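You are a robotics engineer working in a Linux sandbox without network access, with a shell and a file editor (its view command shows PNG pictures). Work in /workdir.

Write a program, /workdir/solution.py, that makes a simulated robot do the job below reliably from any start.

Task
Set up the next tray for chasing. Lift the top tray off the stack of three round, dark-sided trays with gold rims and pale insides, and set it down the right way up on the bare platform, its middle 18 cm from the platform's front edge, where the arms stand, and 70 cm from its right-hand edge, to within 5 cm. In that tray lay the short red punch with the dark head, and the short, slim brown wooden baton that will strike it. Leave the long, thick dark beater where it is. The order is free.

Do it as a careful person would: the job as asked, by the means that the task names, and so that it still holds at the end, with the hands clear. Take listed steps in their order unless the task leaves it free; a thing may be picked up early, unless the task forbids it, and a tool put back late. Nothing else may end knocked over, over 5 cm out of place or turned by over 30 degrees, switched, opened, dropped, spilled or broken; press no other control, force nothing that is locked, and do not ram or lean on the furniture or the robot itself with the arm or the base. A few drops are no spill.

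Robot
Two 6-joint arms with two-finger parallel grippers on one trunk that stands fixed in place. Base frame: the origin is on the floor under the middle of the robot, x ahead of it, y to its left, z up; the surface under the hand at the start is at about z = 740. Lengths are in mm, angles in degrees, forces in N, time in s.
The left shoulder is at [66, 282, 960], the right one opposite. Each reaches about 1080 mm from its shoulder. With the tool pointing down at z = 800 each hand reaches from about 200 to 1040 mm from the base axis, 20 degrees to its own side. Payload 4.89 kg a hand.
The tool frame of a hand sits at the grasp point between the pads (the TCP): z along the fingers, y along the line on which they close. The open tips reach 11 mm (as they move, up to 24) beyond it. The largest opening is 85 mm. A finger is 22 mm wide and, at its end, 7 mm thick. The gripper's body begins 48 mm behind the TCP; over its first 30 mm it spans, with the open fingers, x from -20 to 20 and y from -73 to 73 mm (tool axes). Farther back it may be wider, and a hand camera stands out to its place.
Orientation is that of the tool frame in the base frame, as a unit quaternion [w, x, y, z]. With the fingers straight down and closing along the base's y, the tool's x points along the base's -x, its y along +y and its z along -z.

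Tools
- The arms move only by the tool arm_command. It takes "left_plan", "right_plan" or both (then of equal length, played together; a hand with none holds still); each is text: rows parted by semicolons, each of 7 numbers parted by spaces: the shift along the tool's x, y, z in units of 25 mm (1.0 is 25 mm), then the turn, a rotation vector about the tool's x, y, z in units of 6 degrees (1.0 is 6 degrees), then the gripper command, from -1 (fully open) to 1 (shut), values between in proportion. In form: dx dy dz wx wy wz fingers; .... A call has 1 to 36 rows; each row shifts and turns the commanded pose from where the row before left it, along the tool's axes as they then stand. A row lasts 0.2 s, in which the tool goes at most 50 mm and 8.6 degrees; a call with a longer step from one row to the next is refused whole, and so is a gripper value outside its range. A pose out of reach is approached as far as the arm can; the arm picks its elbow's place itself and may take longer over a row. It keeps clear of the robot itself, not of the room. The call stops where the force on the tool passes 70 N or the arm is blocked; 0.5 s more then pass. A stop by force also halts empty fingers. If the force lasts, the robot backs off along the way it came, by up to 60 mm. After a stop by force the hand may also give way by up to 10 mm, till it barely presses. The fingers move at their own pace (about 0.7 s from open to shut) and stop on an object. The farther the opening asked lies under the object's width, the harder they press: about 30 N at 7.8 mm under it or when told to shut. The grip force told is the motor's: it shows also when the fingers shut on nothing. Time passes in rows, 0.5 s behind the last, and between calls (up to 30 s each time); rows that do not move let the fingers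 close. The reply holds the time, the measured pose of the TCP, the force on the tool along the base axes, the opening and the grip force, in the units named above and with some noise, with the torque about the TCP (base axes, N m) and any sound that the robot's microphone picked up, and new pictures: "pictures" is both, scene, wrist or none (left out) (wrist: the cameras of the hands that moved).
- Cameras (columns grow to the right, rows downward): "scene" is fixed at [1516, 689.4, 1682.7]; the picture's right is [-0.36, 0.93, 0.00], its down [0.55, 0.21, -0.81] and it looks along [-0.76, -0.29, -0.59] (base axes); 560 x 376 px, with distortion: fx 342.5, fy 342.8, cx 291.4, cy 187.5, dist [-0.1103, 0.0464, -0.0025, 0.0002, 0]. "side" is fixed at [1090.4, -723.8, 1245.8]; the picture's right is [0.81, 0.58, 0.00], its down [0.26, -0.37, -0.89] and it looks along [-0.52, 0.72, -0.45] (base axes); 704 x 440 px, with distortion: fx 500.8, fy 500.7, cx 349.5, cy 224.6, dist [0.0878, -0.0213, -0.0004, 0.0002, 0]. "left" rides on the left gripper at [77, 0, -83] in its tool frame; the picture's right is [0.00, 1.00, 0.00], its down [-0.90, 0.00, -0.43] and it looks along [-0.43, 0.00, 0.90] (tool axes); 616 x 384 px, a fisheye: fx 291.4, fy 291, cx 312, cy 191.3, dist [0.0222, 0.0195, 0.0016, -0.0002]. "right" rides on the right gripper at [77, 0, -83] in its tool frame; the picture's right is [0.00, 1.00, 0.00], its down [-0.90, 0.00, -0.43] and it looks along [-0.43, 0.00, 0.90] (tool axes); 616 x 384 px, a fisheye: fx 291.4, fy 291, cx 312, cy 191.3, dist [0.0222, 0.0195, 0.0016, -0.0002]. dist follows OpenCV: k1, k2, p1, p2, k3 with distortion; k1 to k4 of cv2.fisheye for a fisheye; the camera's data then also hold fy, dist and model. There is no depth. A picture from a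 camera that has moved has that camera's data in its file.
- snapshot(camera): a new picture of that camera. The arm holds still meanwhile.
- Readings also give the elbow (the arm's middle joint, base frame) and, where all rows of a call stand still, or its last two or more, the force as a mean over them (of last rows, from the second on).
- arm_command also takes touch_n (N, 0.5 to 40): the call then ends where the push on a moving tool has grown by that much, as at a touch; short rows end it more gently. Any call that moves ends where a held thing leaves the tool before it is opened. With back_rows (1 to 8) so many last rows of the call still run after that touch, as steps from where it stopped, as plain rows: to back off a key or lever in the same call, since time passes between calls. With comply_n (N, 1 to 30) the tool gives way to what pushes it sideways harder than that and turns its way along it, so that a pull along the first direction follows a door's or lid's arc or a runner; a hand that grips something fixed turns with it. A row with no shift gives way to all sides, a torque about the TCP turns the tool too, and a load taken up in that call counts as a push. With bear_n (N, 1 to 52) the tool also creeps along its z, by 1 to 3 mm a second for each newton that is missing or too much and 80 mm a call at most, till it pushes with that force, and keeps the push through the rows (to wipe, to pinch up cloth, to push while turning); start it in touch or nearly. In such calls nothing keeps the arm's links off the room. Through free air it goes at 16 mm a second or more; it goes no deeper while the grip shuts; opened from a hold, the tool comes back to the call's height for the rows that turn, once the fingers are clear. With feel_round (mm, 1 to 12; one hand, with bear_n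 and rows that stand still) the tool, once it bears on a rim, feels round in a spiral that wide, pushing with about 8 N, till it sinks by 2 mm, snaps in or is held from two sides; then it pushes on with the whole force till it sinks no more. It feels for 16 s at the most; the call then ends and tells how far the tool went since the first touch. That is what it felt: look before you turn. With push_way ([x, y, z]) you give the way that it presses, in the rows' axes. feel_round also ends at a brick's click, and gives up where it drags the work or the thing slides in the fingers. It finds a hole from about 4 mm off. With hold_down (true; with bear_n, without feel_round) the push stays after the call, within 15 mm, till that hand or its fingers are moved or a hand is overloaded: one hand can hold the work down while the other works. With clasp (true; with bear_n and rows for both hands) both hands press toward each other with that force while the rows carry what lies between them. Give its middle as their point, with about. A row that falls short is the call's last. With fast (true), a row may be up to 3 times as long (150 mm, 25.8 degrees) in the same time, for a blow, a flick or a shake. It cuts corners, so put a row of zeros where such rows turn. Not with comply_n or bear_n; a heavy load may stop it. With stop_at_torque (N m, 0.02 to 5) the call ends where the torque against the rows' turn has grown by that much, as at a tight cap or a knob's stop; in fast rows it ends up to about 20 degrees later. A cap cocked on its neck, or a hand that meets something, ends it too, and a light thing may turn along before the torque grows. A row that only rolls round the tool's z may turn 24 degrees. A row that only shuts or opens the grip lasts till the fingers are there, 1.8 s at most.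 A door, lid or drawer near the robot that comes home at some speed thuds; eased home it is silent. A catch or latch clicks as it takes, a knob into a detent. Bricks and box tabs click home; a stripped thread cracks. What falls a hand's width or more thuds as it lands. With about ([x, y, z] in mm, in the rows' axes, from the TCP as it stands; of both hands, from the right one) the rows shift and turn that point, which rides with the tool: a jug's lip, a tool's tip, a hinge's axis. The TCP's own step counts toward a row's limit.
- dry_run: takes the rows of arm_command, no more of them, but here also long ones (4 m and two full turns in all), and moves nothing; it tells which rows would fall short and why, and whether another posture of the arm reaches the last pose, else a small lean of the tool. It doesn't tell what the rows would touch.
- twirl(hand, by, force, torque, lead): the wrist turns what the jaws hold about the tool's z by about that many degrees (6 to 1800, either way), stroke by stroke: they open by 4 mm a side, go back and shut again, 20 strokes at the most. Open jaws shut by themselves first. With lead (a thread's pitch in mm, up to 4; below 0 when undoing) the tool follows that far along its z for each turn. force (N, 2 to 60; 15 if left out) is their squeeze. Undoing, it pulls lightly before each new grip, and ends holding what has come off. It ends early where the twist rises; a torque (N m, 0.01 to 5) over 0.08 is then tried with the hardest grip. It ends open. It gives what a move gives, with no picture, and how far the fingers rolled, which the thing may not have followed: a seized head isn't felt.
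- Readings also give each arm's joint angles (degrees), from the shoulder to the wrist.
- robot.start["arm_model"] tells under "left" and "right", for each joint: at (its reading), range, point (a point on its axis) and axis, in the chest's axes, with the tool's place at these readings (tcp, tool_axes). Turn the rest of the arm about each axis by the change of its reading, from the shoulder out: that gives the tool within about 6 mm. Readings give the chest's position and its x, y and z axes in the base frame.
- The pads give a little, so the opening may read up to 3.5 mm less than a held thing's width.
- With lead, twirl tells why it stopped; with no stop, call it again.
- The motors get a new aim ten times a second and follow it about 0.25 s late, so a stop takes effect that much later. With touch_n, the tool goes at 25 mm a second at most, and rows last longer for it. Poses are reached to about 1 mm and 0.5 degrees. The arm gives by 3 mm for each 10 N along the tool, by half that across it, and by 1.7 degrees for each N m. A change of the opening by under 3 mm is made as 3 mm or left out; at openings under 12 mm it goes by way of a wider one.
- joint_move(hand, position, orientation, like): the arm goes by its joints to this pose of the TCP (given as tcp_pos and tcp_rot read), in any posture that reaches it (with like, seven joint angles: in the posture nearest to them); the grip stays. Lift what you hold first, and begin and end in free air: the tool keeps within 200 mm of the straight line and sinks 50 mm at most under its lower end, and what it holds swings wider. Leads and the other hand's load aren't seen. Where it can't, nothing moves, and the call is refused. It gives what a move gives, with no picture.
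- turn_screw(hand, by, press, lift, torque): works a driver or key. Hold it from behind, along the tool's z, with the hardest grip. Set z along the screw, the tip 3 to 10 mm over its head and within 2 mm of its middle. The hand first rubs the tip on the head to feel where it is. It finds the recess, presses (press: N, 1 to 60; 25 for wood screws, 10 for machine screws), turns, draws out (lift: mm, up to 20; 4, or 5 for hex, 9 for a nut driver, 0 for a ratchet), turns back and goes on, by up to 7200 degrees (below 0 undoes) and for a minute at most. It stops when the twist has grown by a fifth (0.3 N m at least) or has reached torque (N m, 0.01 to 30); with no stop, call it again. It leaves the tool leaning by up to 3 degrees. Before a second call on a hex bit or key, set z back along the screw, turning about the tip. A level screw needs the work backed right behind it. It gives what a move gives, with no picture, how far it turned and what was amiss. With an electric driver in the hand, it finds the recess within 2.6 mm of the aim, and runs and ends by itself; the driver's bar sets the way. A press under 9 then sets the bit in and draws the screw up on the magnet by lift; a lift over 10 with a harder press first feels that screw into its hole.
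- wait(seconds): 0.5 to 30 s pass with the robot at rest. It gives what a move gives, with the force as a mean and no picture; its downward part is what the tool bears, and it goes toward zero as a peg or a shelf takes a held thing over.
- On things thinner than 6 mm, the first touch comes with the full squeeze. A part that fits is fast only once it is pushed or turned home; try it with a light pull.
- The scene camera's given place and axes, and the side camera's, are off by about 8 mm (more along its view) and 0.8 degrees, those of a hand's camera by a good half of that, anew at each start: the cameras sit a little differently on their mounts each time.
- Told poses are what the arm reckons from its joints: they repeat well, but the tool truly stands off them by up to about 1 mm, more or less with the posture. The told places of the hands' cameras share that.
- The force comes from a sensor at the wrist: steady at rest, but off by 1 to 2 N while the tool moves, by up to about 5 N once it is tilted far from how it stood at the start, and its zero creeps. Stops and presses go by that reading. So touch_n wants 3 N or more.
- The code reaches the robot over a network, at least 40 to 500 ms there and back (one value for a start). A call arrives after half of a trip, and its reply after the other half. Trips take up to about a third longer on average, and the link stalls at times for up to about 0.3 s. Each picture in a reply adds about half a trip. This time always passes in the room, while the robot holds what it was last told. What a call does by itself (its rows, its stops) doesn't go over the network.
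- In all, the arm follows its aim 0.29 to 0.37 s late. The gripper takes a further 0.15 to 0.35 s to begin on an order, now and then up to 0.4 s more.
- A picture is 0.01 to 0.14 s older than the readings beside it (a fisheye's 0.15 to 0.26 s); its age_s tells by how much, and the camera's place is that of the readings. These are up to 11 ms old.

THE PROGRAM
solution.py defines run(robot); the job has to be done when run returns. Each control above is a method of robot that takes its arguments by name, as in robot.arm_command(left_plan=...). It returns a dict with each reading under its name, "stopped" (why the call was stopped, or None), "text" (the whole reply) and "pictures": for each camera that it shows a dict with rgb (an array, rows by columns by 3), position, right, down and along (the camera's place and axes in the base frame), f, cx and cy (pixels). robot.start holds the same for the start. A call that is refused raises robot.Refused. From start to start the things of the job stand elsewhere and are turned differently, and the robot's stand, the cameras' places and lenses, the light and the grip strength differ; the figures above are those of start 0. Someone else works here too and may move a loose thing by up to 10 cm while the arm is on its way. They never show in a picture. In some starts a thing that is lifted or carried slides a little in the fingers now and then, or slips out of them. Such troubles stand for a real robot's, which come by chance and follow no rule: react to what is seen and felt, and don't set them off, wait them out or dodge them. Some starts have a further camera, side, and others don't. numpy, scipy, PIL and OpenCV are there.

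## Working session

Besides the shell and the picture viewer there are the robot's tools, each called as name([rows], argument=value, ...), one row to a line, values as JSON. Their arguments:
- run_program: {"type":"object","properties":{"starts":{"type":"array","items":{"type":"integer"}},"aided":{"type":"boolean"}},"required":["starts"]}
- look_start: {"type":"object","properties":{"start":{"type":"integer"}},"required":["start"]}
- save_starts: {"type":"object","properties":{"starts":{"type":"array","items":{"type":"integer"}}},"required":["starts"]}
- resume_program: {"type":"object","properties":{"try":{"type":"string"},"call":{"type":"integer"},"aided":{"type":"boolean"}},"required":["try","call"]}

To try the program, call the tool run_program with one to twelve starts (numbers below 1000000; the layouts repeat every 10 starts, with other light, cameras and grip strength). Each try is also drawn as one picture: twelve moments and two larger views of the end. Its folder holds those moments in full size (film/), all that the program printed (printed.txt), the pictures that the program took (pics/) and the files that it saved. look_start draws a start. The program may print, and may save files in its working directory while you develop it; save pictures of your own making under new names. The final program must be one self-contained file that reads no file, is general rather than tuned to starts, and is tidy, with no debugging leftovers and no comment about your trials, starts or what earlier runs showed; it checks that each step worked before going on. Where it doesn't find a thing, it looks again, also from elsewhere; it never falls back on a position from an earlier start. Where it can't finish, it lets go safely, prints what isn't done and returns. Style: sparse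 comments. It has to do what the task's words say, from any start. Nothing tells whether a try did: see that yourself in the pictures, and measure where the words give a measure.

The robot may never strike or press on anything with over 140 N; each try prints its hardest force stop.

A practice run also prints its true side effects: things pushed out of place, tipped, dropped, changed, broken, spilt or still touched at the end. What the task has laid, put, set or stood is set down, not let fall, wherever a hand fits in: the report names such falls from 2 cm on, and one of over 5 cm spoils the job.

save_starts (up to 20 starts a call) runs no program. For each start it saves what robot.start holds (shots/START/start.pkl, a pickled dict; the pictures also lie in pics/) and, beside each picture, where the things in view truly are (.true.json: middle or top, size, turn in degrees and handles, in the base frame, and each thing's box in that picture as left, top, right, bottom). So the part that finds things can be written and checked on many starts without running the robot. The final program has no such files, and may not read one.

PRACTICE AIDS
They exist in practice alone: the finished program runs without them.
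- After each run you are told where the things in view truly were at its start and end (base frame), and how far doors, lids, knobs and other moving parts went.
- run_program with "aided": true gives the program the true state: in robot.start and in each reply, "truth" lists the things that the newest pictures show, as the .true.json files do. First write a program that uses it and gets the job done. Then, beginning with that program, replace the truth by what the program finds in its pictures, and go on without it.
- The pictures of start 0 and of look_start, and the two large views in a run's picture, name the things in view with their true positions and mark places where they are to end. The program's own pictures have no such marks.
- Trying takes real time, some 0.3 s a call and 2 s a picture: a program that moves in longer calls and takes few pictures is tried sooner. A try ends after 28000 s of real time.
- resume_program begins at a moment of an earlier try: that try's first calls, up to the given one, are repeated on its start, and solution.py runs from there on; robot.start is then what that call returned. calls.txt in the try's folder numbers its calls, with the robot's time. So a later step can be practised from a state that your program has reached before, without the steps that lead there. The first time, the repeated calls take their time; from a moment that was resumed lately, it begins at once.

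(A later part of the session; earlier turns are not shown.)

View /workdir/v/all_scene.png

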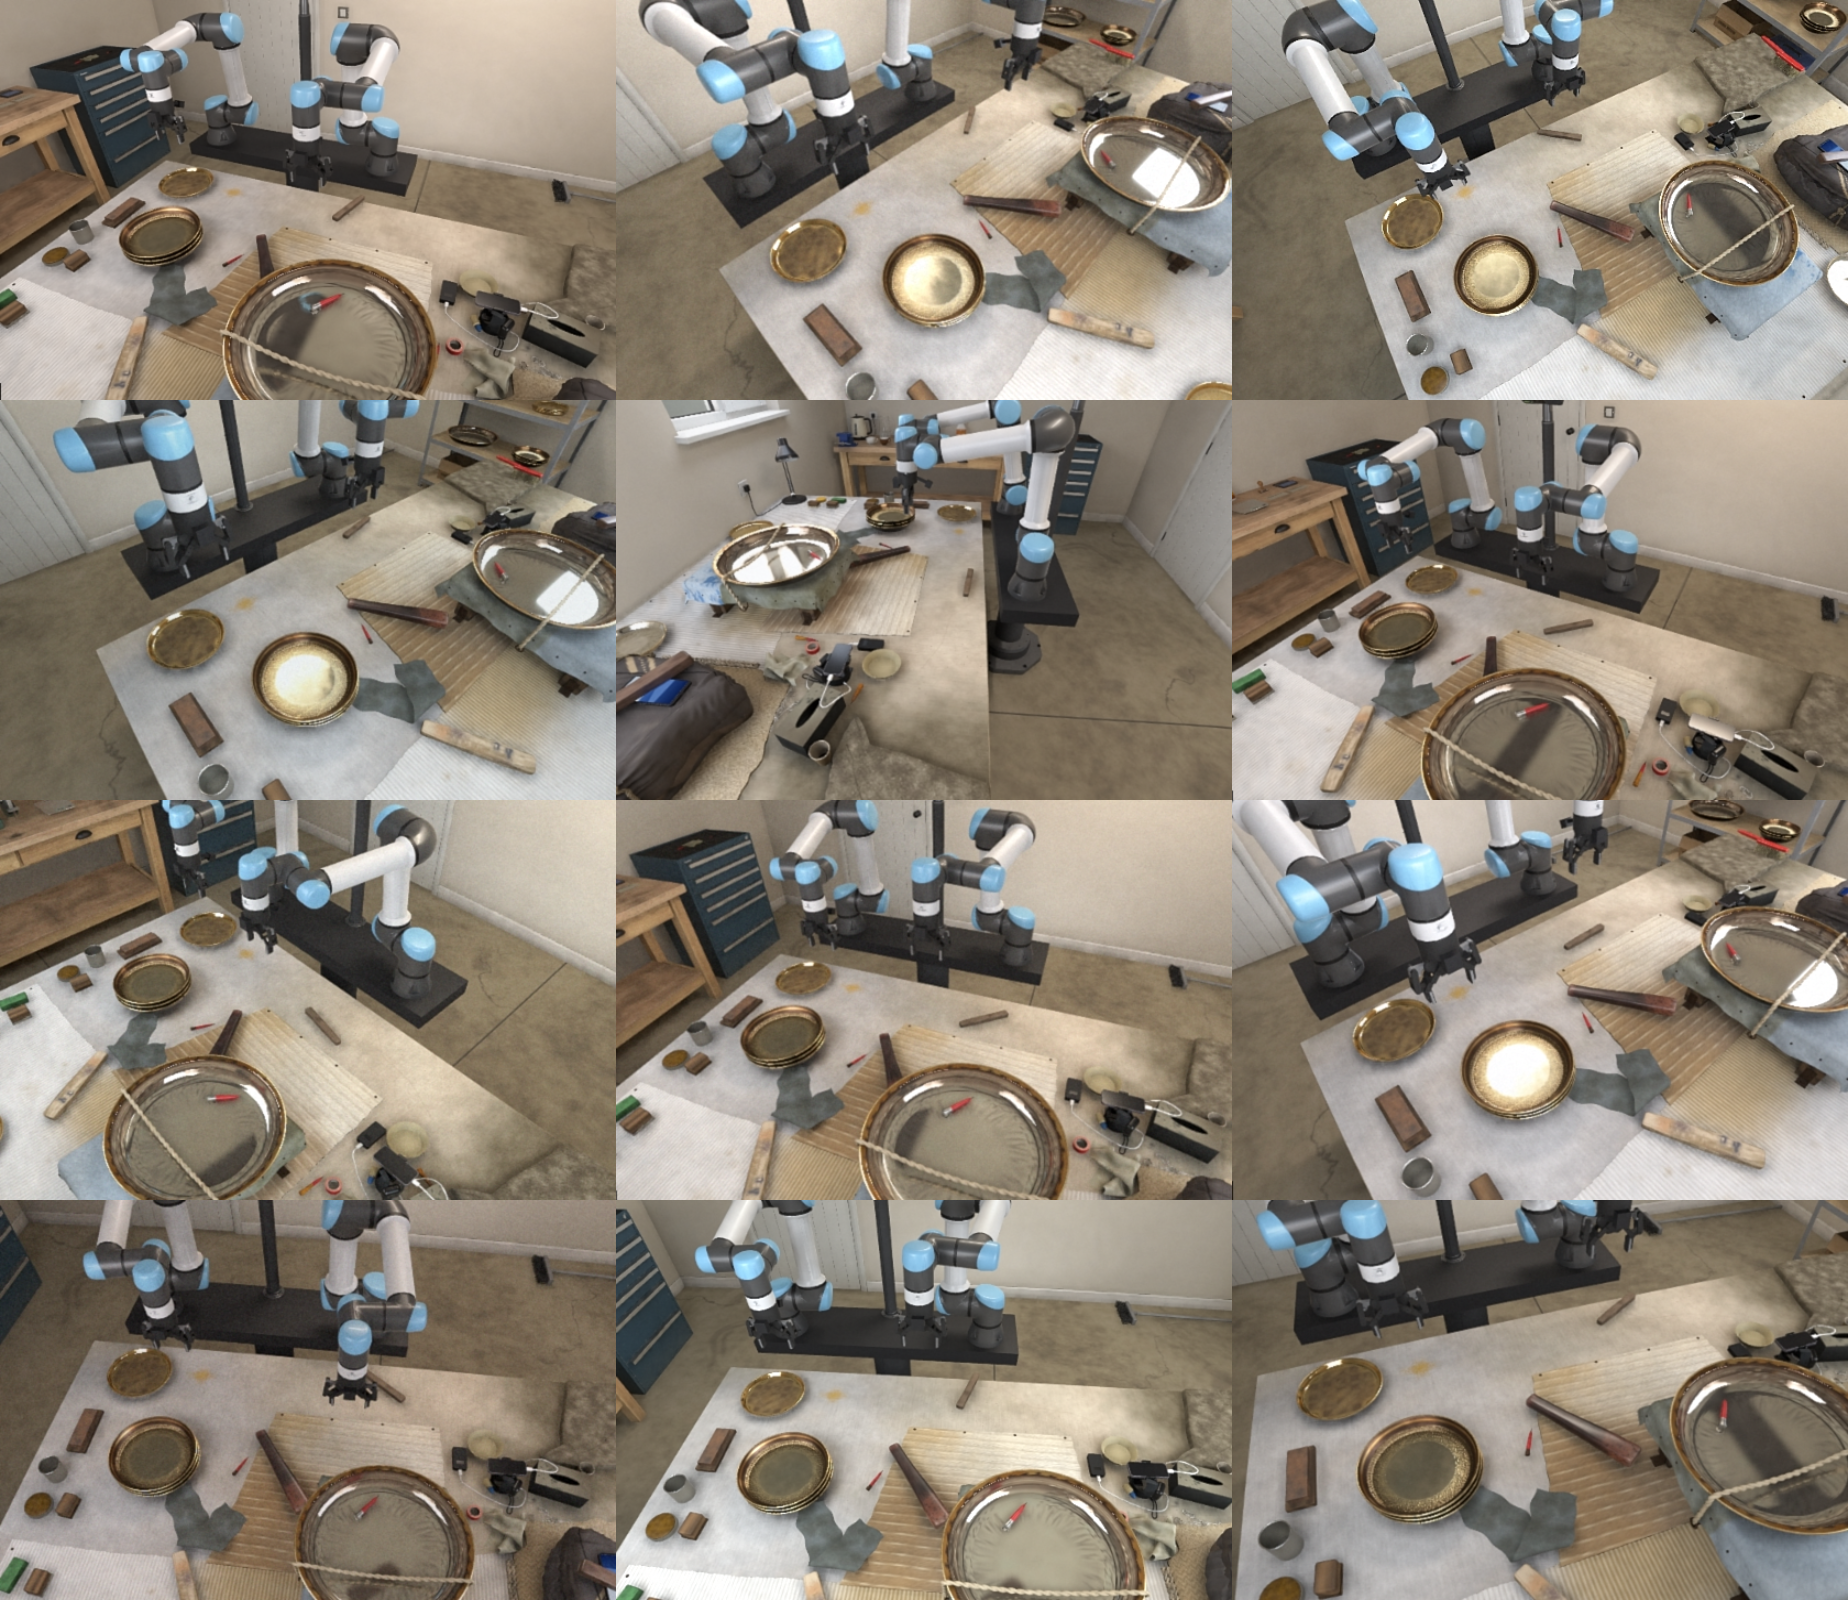

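View /workdir/v/all_right.png

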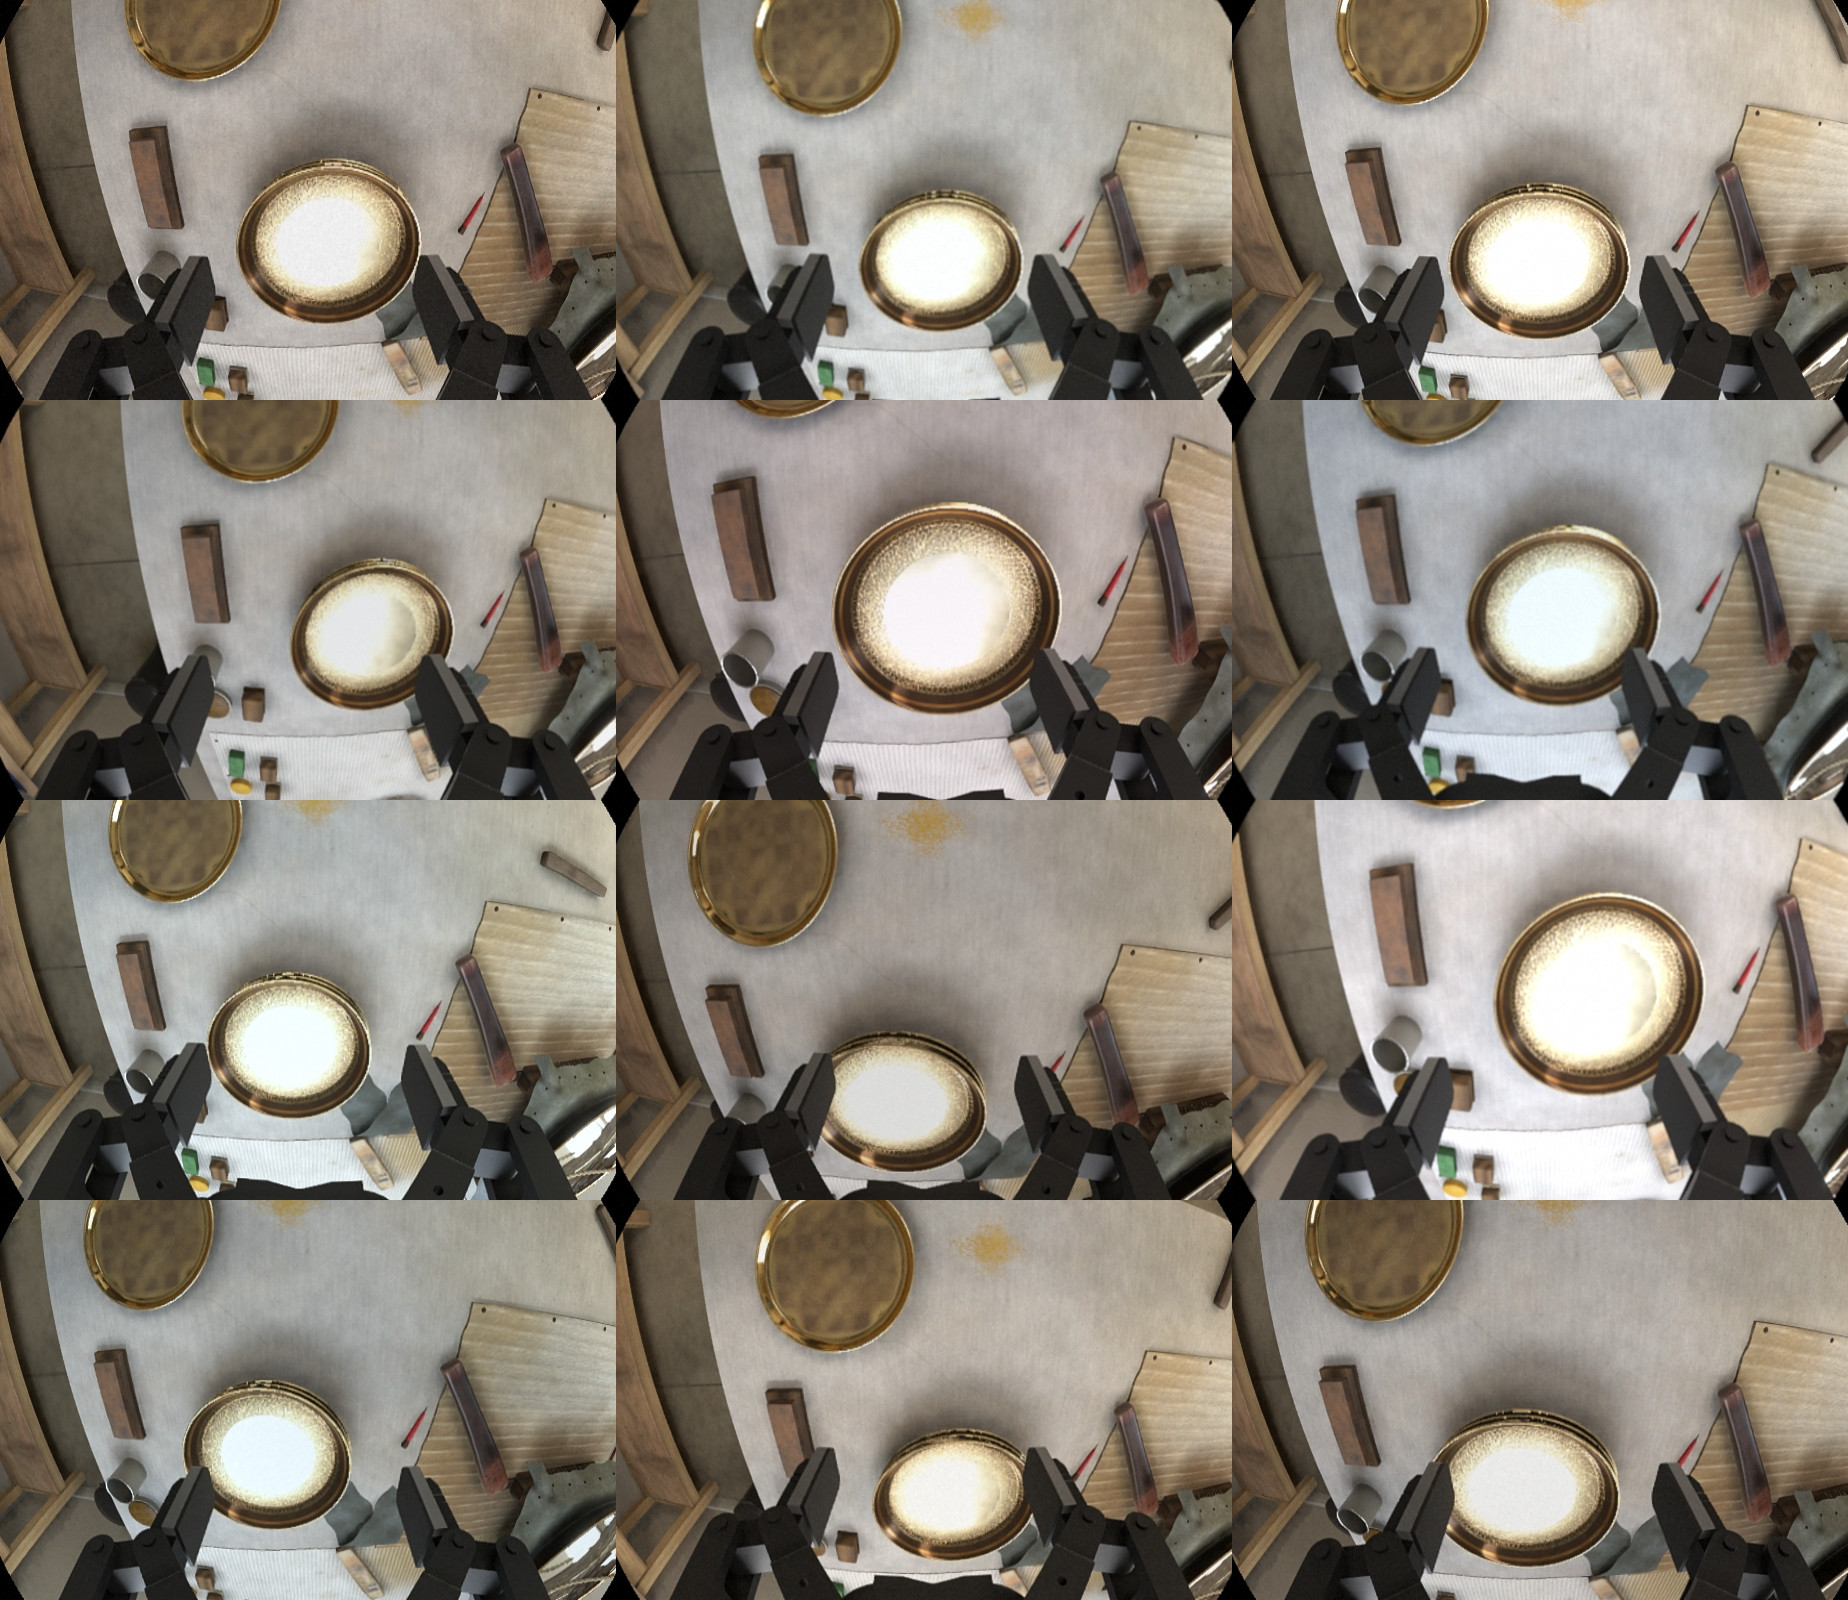

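View /workdir/v/all_left.png

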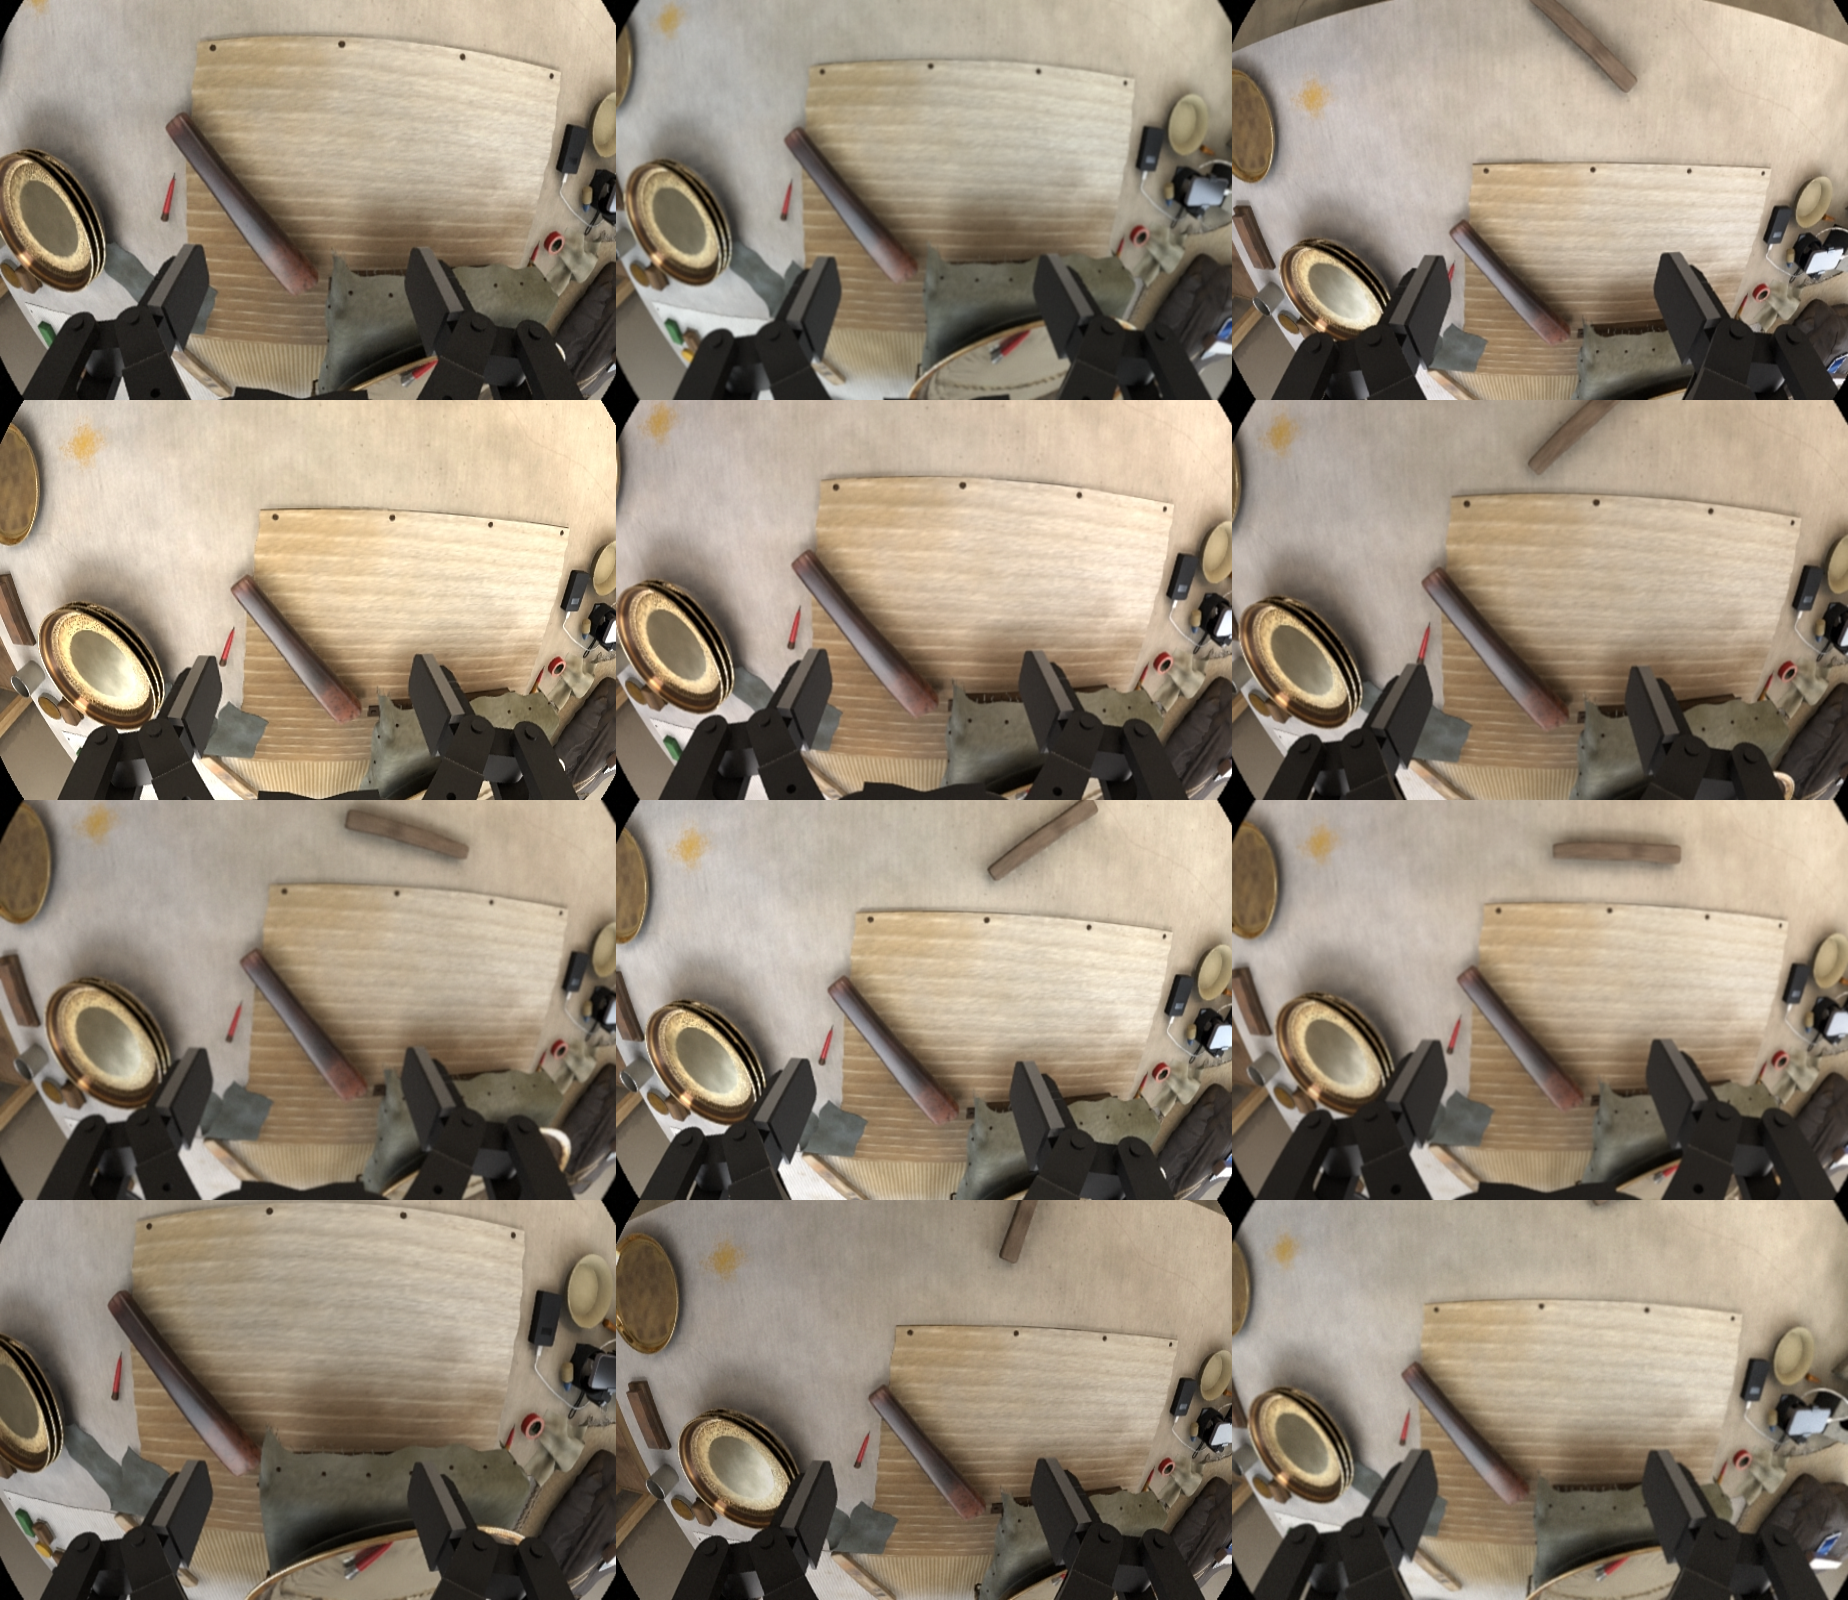

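```bash
cd /workdir; python3 -c "
import cv2,numpy as np
for cam in ['side']:
  ims=[cv2.imread(f'shots/{s}/pics/000_{cam}.png') for s in range(12)]
  cv2.imwrite(f'v/all_{cam}.png',np.vstack([np.hstack(ims[i:i+3]) for i in range(0,12,3)]))
"
```

```text
(no output)
```

View /workdir/v/all_side.png

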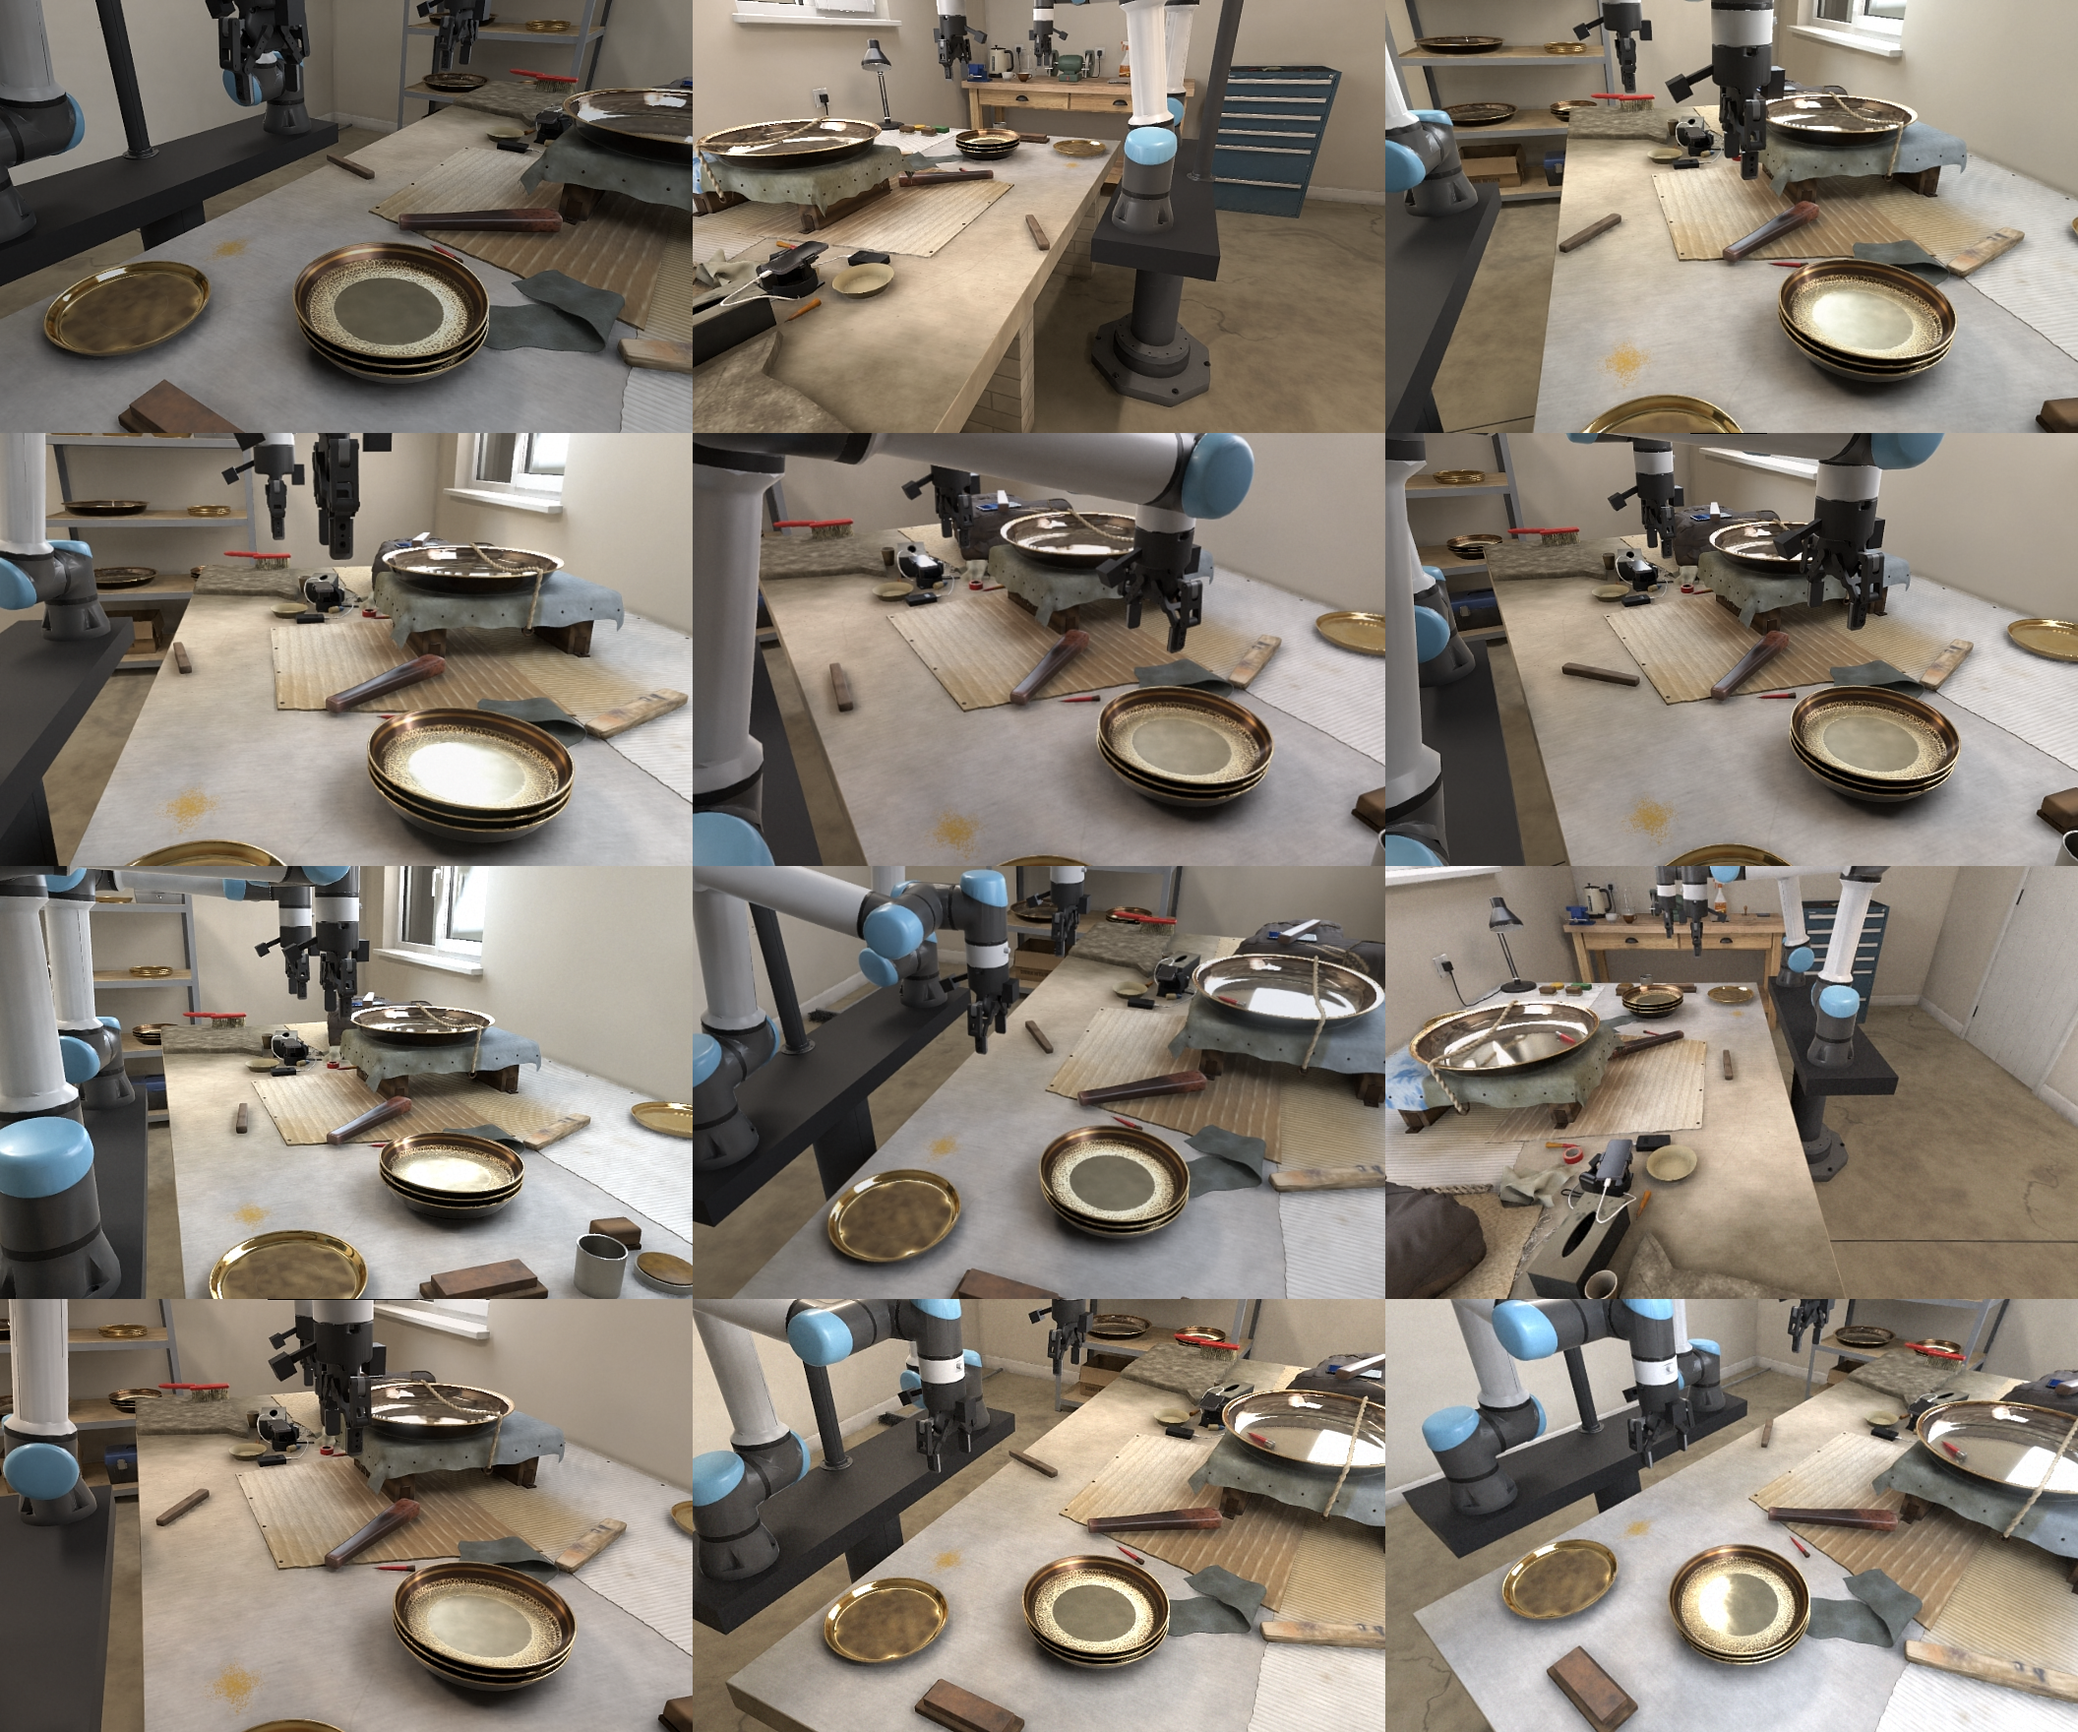

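```bash
cd /workdir; mkdir -p dev; cat > dev/lib0.py <<'E'
import math, pickle
import numpy as np, cv2
from scipy.spatial.transform import Rotation as Rot

DOWN = np.diag([-1., 1., -1.])
def rz(d): return Rot.from_euler('z', d, degrees=True).as_matrix()
def ry(d): return Rot.from_euler('y', d, degrees=True).as_matrix()
def rx(d): return Rot.from_euler('x', d, degrees=True).as_matrix()
CAM = np.array([77., 0, -83])
class Bot:
    def __init__(s, robot):
        s.r = robot; s.last = robot.start; s.w = {h: (85. if robot.start[h+'_grasp_force']<5 else 0.) for h in ('left','right')}; s.n=0
    def pose(s, h):
        q = s.last[h + '_tcp_rot']
        return np.array(s.last[h + '_tcp_pos'], float), Rot.from_quat([q[1], q[2], q[3], q[0]]).as_matrix()
    def rows(s, h, way, step, n=None):
        p, R = s.pose(h); out = []
        for (p1, R1, w) in way:
            p1 = p if p1 is None else np.array(p1, float); R1 = R if R1 is None else R1
            if w is not None: s.w[h] = w
            rv = Rot.from_matrix(R.T @ R1).as_rotvec()
            k = n or max(1, math.ceil(np.linalg.norm(p1 - p) / step), math.ceil(np.degrees(np.linalg.norm(rv)) / 8))
            d = (p1 - p) / k
            for i in range(k):
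                out.append([*(R.T @ d / 25), *(np.degrees(rv) / k / 6), 1 - 2 * s.w[h] / 85])
                R = R @ Rot.from_rotvec(rv / k).as_matrix()
            p = p1
        return out
    def go(s, step=45, **kw):
        plans = {h: s.rows(h, kw.pop(h), step) for h in ('left', 'right') if h in kw}
        n = max(map(len, plans.values()))
        for h, r in plans.items(): r += [[0] * 6 + [r[-1][6]]] * (n - len(r))
        for i in range(0, n, 36):
            a = {h + '_plan': '; '.join(' '.join('%.4f' % v for v in row) for row in r[i:i + 36]) for h, r in plans.items()}
            s.last = s.r.arm_command(**a, **kw)
            if s.last['stopped']: print('STOP', s.last['stopped']); break
        return s.last
    def mv(s, h, p=None, R=None, w=None, **kw): return s.go(**{h: [(p, R, w)]}, **kw)
    def show(s, h, tag=''):
        L = s.last
        print(tag, 't', L['time_s'], h, 'p', L[h + '_tcp_pos'], 'F', L[h + '_force'], 'T', L[h + '_wrist_torque'], 'w', L[h + '_grip_width'], 'g', L[h + '_grasp_force'])
    def snap(s, c):
        r = s.r.snapshot(camera=c); return r['pictures'][c]
def campose(c, yaw=0, tilt=25.5):
    R = rz(yaw) @ DOWN @ ry(tilt)
    return np.array(c, float) - R @ CAM, R
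def thing(r, name):
    return max([t for t in r['truth'] if t['name'] == name], key=lambda t: t['centre'][2])
E
cat > dev/e1.py <<'E'
def run(robot):
    b = Bot(robot)
    print(robot.start['truth'] if not isinstance(robot.start['truth'],list) else len(robot.start['truth']))
    c = np.array([796., -195, 0])
    r = b.go(right=[(*campose([480, -330, 1280]), 85)], left=[(*campose([480, 280, 1280]), 85)], pictures='wrist')
    print(r['text']); print(r.keys())
    print(robot.snapshot(camera='scene').keys())
    b.mv('right', *campose([c[0]-30, c[1], 1100]), pictures='wrist')
    # side view of stack
    p,R = campose([c[0]-330, c[1], 830], 0, -50)
    print(p)
    b.mv('right', p+[0,0,120], R)
    b.mv('right', p, R, pictures='wrist'); b.show('right')
    b.mv('right', p+[0,0,150], R)
    # tip reach
    for w in (85, 60, 40, 25, 12, 0):
        b.mv('right', [540, -150, 775], DOWN, w)
        b.mv('right', [540, -150, 740], DOWN, step=2, touch_n=3); b.show('right', 'table %d' % w)
    print(b.last['text'])
    b.mv('right', [540, -150, 880], DOWN)
    for rr in (0, 60, 85, 100, 110, 118, 126, 134, 140, 146):
        b.go(right=[([b.pose('right')[0][0], b.pose('right')[0][1], 860], DOWN, 0), ([c[0], c[1]-rr, 860], DOWN, 0)])
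        b.mv('right', [c[0], c[1]-rr, 795], DOWN, step=2, touch_n=3); b.show('right', 'r %d' % rr)
    b.mv('right', b.pose('right')[0]+[0,0,100])
E
cat dev/lib0.py dev/e1.py > solution.py
```

```text
(no output)
```

run_program(starts=[0], aided=true)

```text
start 0: the program ran to its end; ended at 108 s after 40 calls; force stops 0; side effects: none; picture: runs/002_start0/film.png
truly, at the start (base frame, mm): black footed tray middle [796.0, -195.0, 799.0], turned 0.0 degrees; platform front strip top [403.0, 535.0, 740.0], turned -90.0 degrees; short red punch middle [766.0, 78.0, 744.0], turned 66.0 degrees; short wooden baton middle [341.0, 359.0, 751.0], turned -18.0 degrees; dark wooden beater middle [776.0, 211.0, 766.0], turned 35.0 degrees; black footed tray middle [797.0, -192.0, 782.0], turned -45.0 degrees; red graver middle [943.0, 488.0, 915.0], turned 53.0 degrees; black footed tray middle [798.0, -190.0, 765.0], turned -90.0 degrees; tarnished brass plate middle [425.0, -380.0, 751.0], turned -90.0 degrees; oilstone middle [700.0, -490.0, 757.0], turned 0.0 degrees
truly, at the end (base frame, mm): black footed tray middle [796.0, -195.0, 799.0], turned 0.0 degrees; platform front strip top [403.0, 535.0, 740.0], turned -90.0 degrees; short red punch middle [766.0, 78.0, 744.0], turned 66.0 degrees; short wooden baton middle [341.0, 359.0, 751.0], turned -18.0 degrees; black footed tray middle [797.0, -192.0, 782.0], turned -45.0 degrees; black footed tray middle [798.0, -190.0, 765.0], turned -90.0 degrees; oilstone middle [700.0, -490.0, 757.0], turned 0.0 degrees; punch tin middle [880.0, -520.0, 775.0], turned -90.0 degrees; brown felt block middle [990.0, -430.0, 760.0], turned -5.0 degrees; tin of oil-soaked felt middle [1000.0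, -530.0, 750.0], turned -90.0 degrees; tarnished brass plate middle [425.0, -380.0, 751.0], turned -90.0 degrees; grey buffing rag middle [981.0, -6.0, 748.0], its own corners [[953.0, 11.0, 741.0], [867.0, -150.0, 750.0], [934.0, 30.0, 744.0], [959.0, 136.0, 747.0]], 88% lying open
e tool got
r 0 t 52.6 right p [796.5, -195.2, 814.6] F [0.4, -0.4, 0.8] T [-0.02, 0.02, 0.04] w 0.0 g 20.2
STOP stopped in row 25 (right hand): the force on the tool changed by as much as was asked; the commanded pose now lies on the row's line, as far along as the tool got
r 60 t 60.4 right p [796.1, -255.2, 814.6] F [0.2, 1.0, 0.2] T [-0.16, 0.02, 0.0] w 0.0 g 19.9
STOP stopped in row 25 (right hand): the force on the tool changed by as much as was asked; the commanded pose now lies on the row's line, as far along as the tool got
r 85 t 68.0 right p [795.8, -279.2, 814.6] F [-0.1, 0.3, 0.9] T [-0.08, -0.03, 0.02] w 0.0 g 20.0
STOP stopped in row 25 (right hand): the force on the tool changed by as much as was asked; the commanded pose now lies on the row's line, as far along as the tool got
r 100 t 75.5 right p [796.3, -295.2, 814.6] F [-0.5, 0.3, 1.4] T [-0.07, -0.03, 0.01] w 0.0 g 20.2
STOP stopped in row 25 (right hand): the force on the tool changed by as much as was asked; the commanded pose now lies on the row's line, as far along as the tool got
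r 110 t 83.0 right p [796.2, -304.8, 816.2] F [-0.4, 1.3, 0.2] T [0.03, -0.03, 0.03] w 0.0 g 22.3
STOP stopped in row 18 (right hand): the force on the tool changed by as much as was asked; the commanded pose now lies on the row's line, as far along as the tool got
r 118 t 89.2 right p [795.7, -313.2, 827.9] F [-0.2, 0.7, 0.0] T [-0.05, -0.02, -0.01] w 0.0 g 22.3
STOP stopped in row 12 (right hand): the force on the tool changed by as much as was asked; the commanded pose now lies on the row's line, as far along as the tool got
r 126 t 94.0 right p [796.0, -321.6, 840.2] F [-0.5, 0.8, -0.4] T [-0.04, -0.02, 0.02] w 0.0 g 23.2
STOP stopped in row 9 (right hand): the force on the tool changed by as much as was asked; the commanded pose now lies on the row's line, as far along as the tool got
r 134 t 98.1 right p [795.6, -328.4, 848.4] F [0.5, 0.6, 0.4] T [-0.1, 0.04, 0.03] w 0.0 g 22.7
STOP stopped in row 8 (right hand): the force on the tool changed by as much as was asked; the commanded pose now lies on the row's line, as far along as the tool got
r 140 t 102.1 right p [796.9, -335.6, 848.6] F [0.2, 0.1, 0.4] T [-0.05, 0.05, 0.01] w 0.0 g 22.5
STOP stopped in row 9 (right hand): the force on the tool changed by as much as was asked; the commanded pose now lies on the row's line, as far along as the tool got
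r 146 t 106.3 right p [795.4, -341.2, 847.2] F [-0.1, -1.0, 0.5] T [0.02, -0.03, 0.02] w 0.0 g 22.8
```

```bash
cd /workdir; ls runs/002_start0 runs/002_start0/pics; grep -v '^STOP' runs/002_start0/printed.txt | cut -c1-400 | head -62; head -c 600 runs/002_start0/calls.txt
cat > mont.py <<'E'
import cv2,sys,numpy as np
def mont(ims,out,cols=2,size=None):
    ims=[cv2.imread(i) if isinstance(i,str) else i for i in ims]
    size=size or ims[0].shape[1::-1]
    ims=[cv2.resize(i,tuple(size),interpolation=cv2.INTER_AREA if size[0]<i.shape[1] else cv2.INTER_CUBIC) for i in ims]
    while len(ims)%cols: ims.append(ims[0]*0)
    cv2.imwrite(out,np.vstack([np.hstack(ims[i:i+cols]) for i in range(0,len(ims),cols)]))
if __name__=='__main__': mont(sys.argv[2:],'v/m.png',int(sys.argv[1]))
E
python3 mont.py 3 runs/002_start0/pics/00[1-9]*.png
```

```text
runs/002_start0:
calls.txt
film
film.png
pics
printed.txt
solution.py

runs/002_start0/pics:
000_left.json
000_left.png
000_right.json
000_right.png
000_scene.json
000_scene.png
000_side.json
000_side.png
001_left.json
001_left.png
001_right.json
001_right.png
002_scene.json
002_scene.png
003_right.json
003_right.png
006_right.json
006_right.png
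10
time_s: 1.7
left_tcp_pos: [514.2, 280.0, 1172.0]
left_tcp_rot: [-0.219, 0.0, 0.976, 0.001]
left_force: [1.2, -0.3, -0.3]
left_wrist_torque: [0.05, 0.19, -0.02]
left_grip_width: 85.3
left_grasp_force: 0.1
left_joint angles: [0.6, 10.9, 0.0, 70.8, 56.5, 89.8, 0.6]
left_elbow: [139.9, 411.9, 1377.1]
right_tcp_pos: [514.8, -330.3, 1172.4]
right_tcp_rot: [-0.219, 0.001, 0.976, 0.002]
right_force: [-0.6, 0.6, 0.4]
right_wrist_torque: [-0.1, -0.08, 0.04]
right_grip_width: 85.3
right_grasp_force: 0.0
right_joint angles: [-4.7, 9.5, 0.0, 72.4, 56.7, 91.8, -4.1]
right_elbow: [130.8, -419.0, 1379.0]
left joints allow a turn about the tool's z of: [170.0, -170.0]
right joints allow a turn about the tool's z of: [180.0, -170.0]
chest position: [0.2, -0.3, 960.2]
chest axes: [[1.0, -0.0001, -0.0002], [0.0001, 1.0, 0.0001], [0.0002, -0.0001, 1.0]]
dict_keys(['stopped', 'text', 'time_s', 'left_tcp_pos', 'left_tcp_rot', 'left_force', 'left_wrist_torque', 'left_grip_width', 'left_grasp_force', 'left_joint angles', 'left_elbow', 'right_tcp_pos', 'right_tcp_rot', 'right_force', 'right_wrist_torque', 'right_grip_width', 'right_grasp_force', 'right_joint angles', 'right_elbow', "left joints allow a turn about the tool's z of", "right joints allow 
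dict_keys(['stopped', 'text', 'taken', 'truth', 'pictures'])
[ 579.07633472 -195.          835.63405052]
 t 10.9 right p [578.9, -194.3, 835.0] F [0.6, -0.8, 0.3] T [0.02, 0.05, 0.04] w 85.3 g 0.2
table 85 t 19.3 right p [539.7, -149.7, 750.7] F [-0.1, 0.4, 0.8] T [-0.06, 0.0, 0.0] w 85.3 g 0.6
table 60 t 24.3 right p [539.8, -149.6, 758.8] F [0.2, 0.0, 0.7] T [0.0, 0.03, 0.01] w 60.5 g 0.3
table 40 t 28.9 right p [540.5, -149.8, 762.3] F [0.3, 0.6, 1.1] T [-0.12, 0.03, 0.01] w 40.3 g 0.0
table 25 t 33.4 right p [539.5, -150.2, 763.7] F [0.3, 0.1, 0.9] T [-0.02, 0.04, 0.02] w 25.2 g 0.0
table 12 t 37.9 right p [540.4, -150.2, 764.0] F [-0.5, -0.1, 0.6] T [0.0, -0.06, 0.01] w 12.0 g 0.0
table 0 t 42.3 right p [540.2, -149.9, 763.5] F [0.0, 0.3, 0.5] T [-0.05, 0.0, 0.02] w 0.0 g 22.8
time_s: 42.3
left_tcp_pos: [513.9, 280.3, 1172.2]
left_tcp_rot: [-0.222, 0.0, 0.975, 0.0]
left_force: [0.7, -1.0, -0.3]
left_wrist_torque: [0.13, 0.11, -0.07]
left_grip_width: 85.3
left_grasp_force: 0.0
left_joint angles: [0.6, 11.1, 0.0, 70.6, 56.1, 89.8, 0.5]
left_elbow: [141.1, 412.0, 1377.1]
right_tcp_pos: [540.2, -149.9, 763.5]
right_tcp_rot: [0.002, -0.002, 1.0, 0.0]
right_force: [0.0, 0.3, 0.5]
right_wrist_torque: [-0.05, 0.0, 0.02]
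right_grip_width: 0.0
right_grasp_force: 22.8
right_joint angles: [15.3, 29.9, 0.0, 115.7, 145.7, 90.0, 15.0]
right_elbow: [261.8, -357.0, 1329.1]
right joints allow a turn about the tool's z of: [160.0, -190.0]
chest position: [-0.0, -0.2, 960.2]
chest axes: [[1.0, 0.0, 0.0], [0.0, 1.0, 0.0], [0.0, 0.0, 1.0]]
stopped in row 8 (right hand): the force on the tool changed by as much as was asked; the commanded pose now lies on the row's line, as far along as the tool got
r 0 t 52.6 right p [796.5, -195.2, 814.6] F [0.4, -0.4, 0.8] T [-0.02, 0.02, 0.04] w 0.0 g 20.2
r 60 t 60.4 right p [796.1, -255.2, 814.6] F [0.2, 1.0, 0.2] T [-0.16, 0.02, 0.0] w 0.0 g 19.9
r 85 t 68.0 right p [795.8, -279.2, 814.6] F [-0.1, 0.3, 0.9] T [-0.08, -0.03, 0.02] w 0.0 g 20.0
r 100 t 75.5 right p [796.3, -295.2, 814.6] F [-0.5, 0.3, 1.4] T [-0.07, -0.03, 0.01] w 0.0 g 20.2
r 110 t 83.0 right p [796.2, -304.8, 816.2] F [-0.4, 1.3, 0.2] T [0.03, -0.03, 0.03] w 0.0 g 22.3
r 118 t 89.2 right p [795.7, -313.2, 827.9] F [-0.2, 0.7, 0.0] T [-0.05, -0.02, -0.01] w 0.0 g 22.3
r 126 t 94.0 right p [796.0, -321.6, 840.2] F [-0.5, 0.8, -0.4] T [-0.04, -0.02, 0.02] w 0.0 g 23.2
r 134 t 98.1 right p [795.6, -328.4, 848.4] F [0.5, 0.6, 0.4] T [-0.1, 0.04, 0.03] w 0.0 g 22.7
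r 140 t 102.1 right p [796.9, -335.6, 848.6] F [0.2, 0.1, 0.4] T [-0.05, 0.05, 0.01] w 0.0 g 22.5
1 1.7 s arm_command
2 2.5 s snapshot
3 5.8 s arm_command
4 9.2 s arm_command
5 10.9 s arm_command
6 13.0 s arm_command
7 15.4 s arm_command
8 19.3 s arm_command
9 21.2 s arm_command
10 24.3 s arm_command
11 26.2 s arm_command
12 28.9 s arm_command
13 30.9 s arm_command
14 33.4 s arm_command
15 35.4 s arm_command
16 37.9 s arm_command
17 39.8 s arm_command
18 42.3 s arm_command
19 44.0 s arm_command
20 46.5 s arm_command
21 52.6 s arm_command
22 54.4 s arm_command
23 60.4 s arm_command
24 62.0 s arm_command
25 68.0 s arm_command
26 69.6 s arm_command
27 75.5 s arm_command
28 77.2 s arm_command
```

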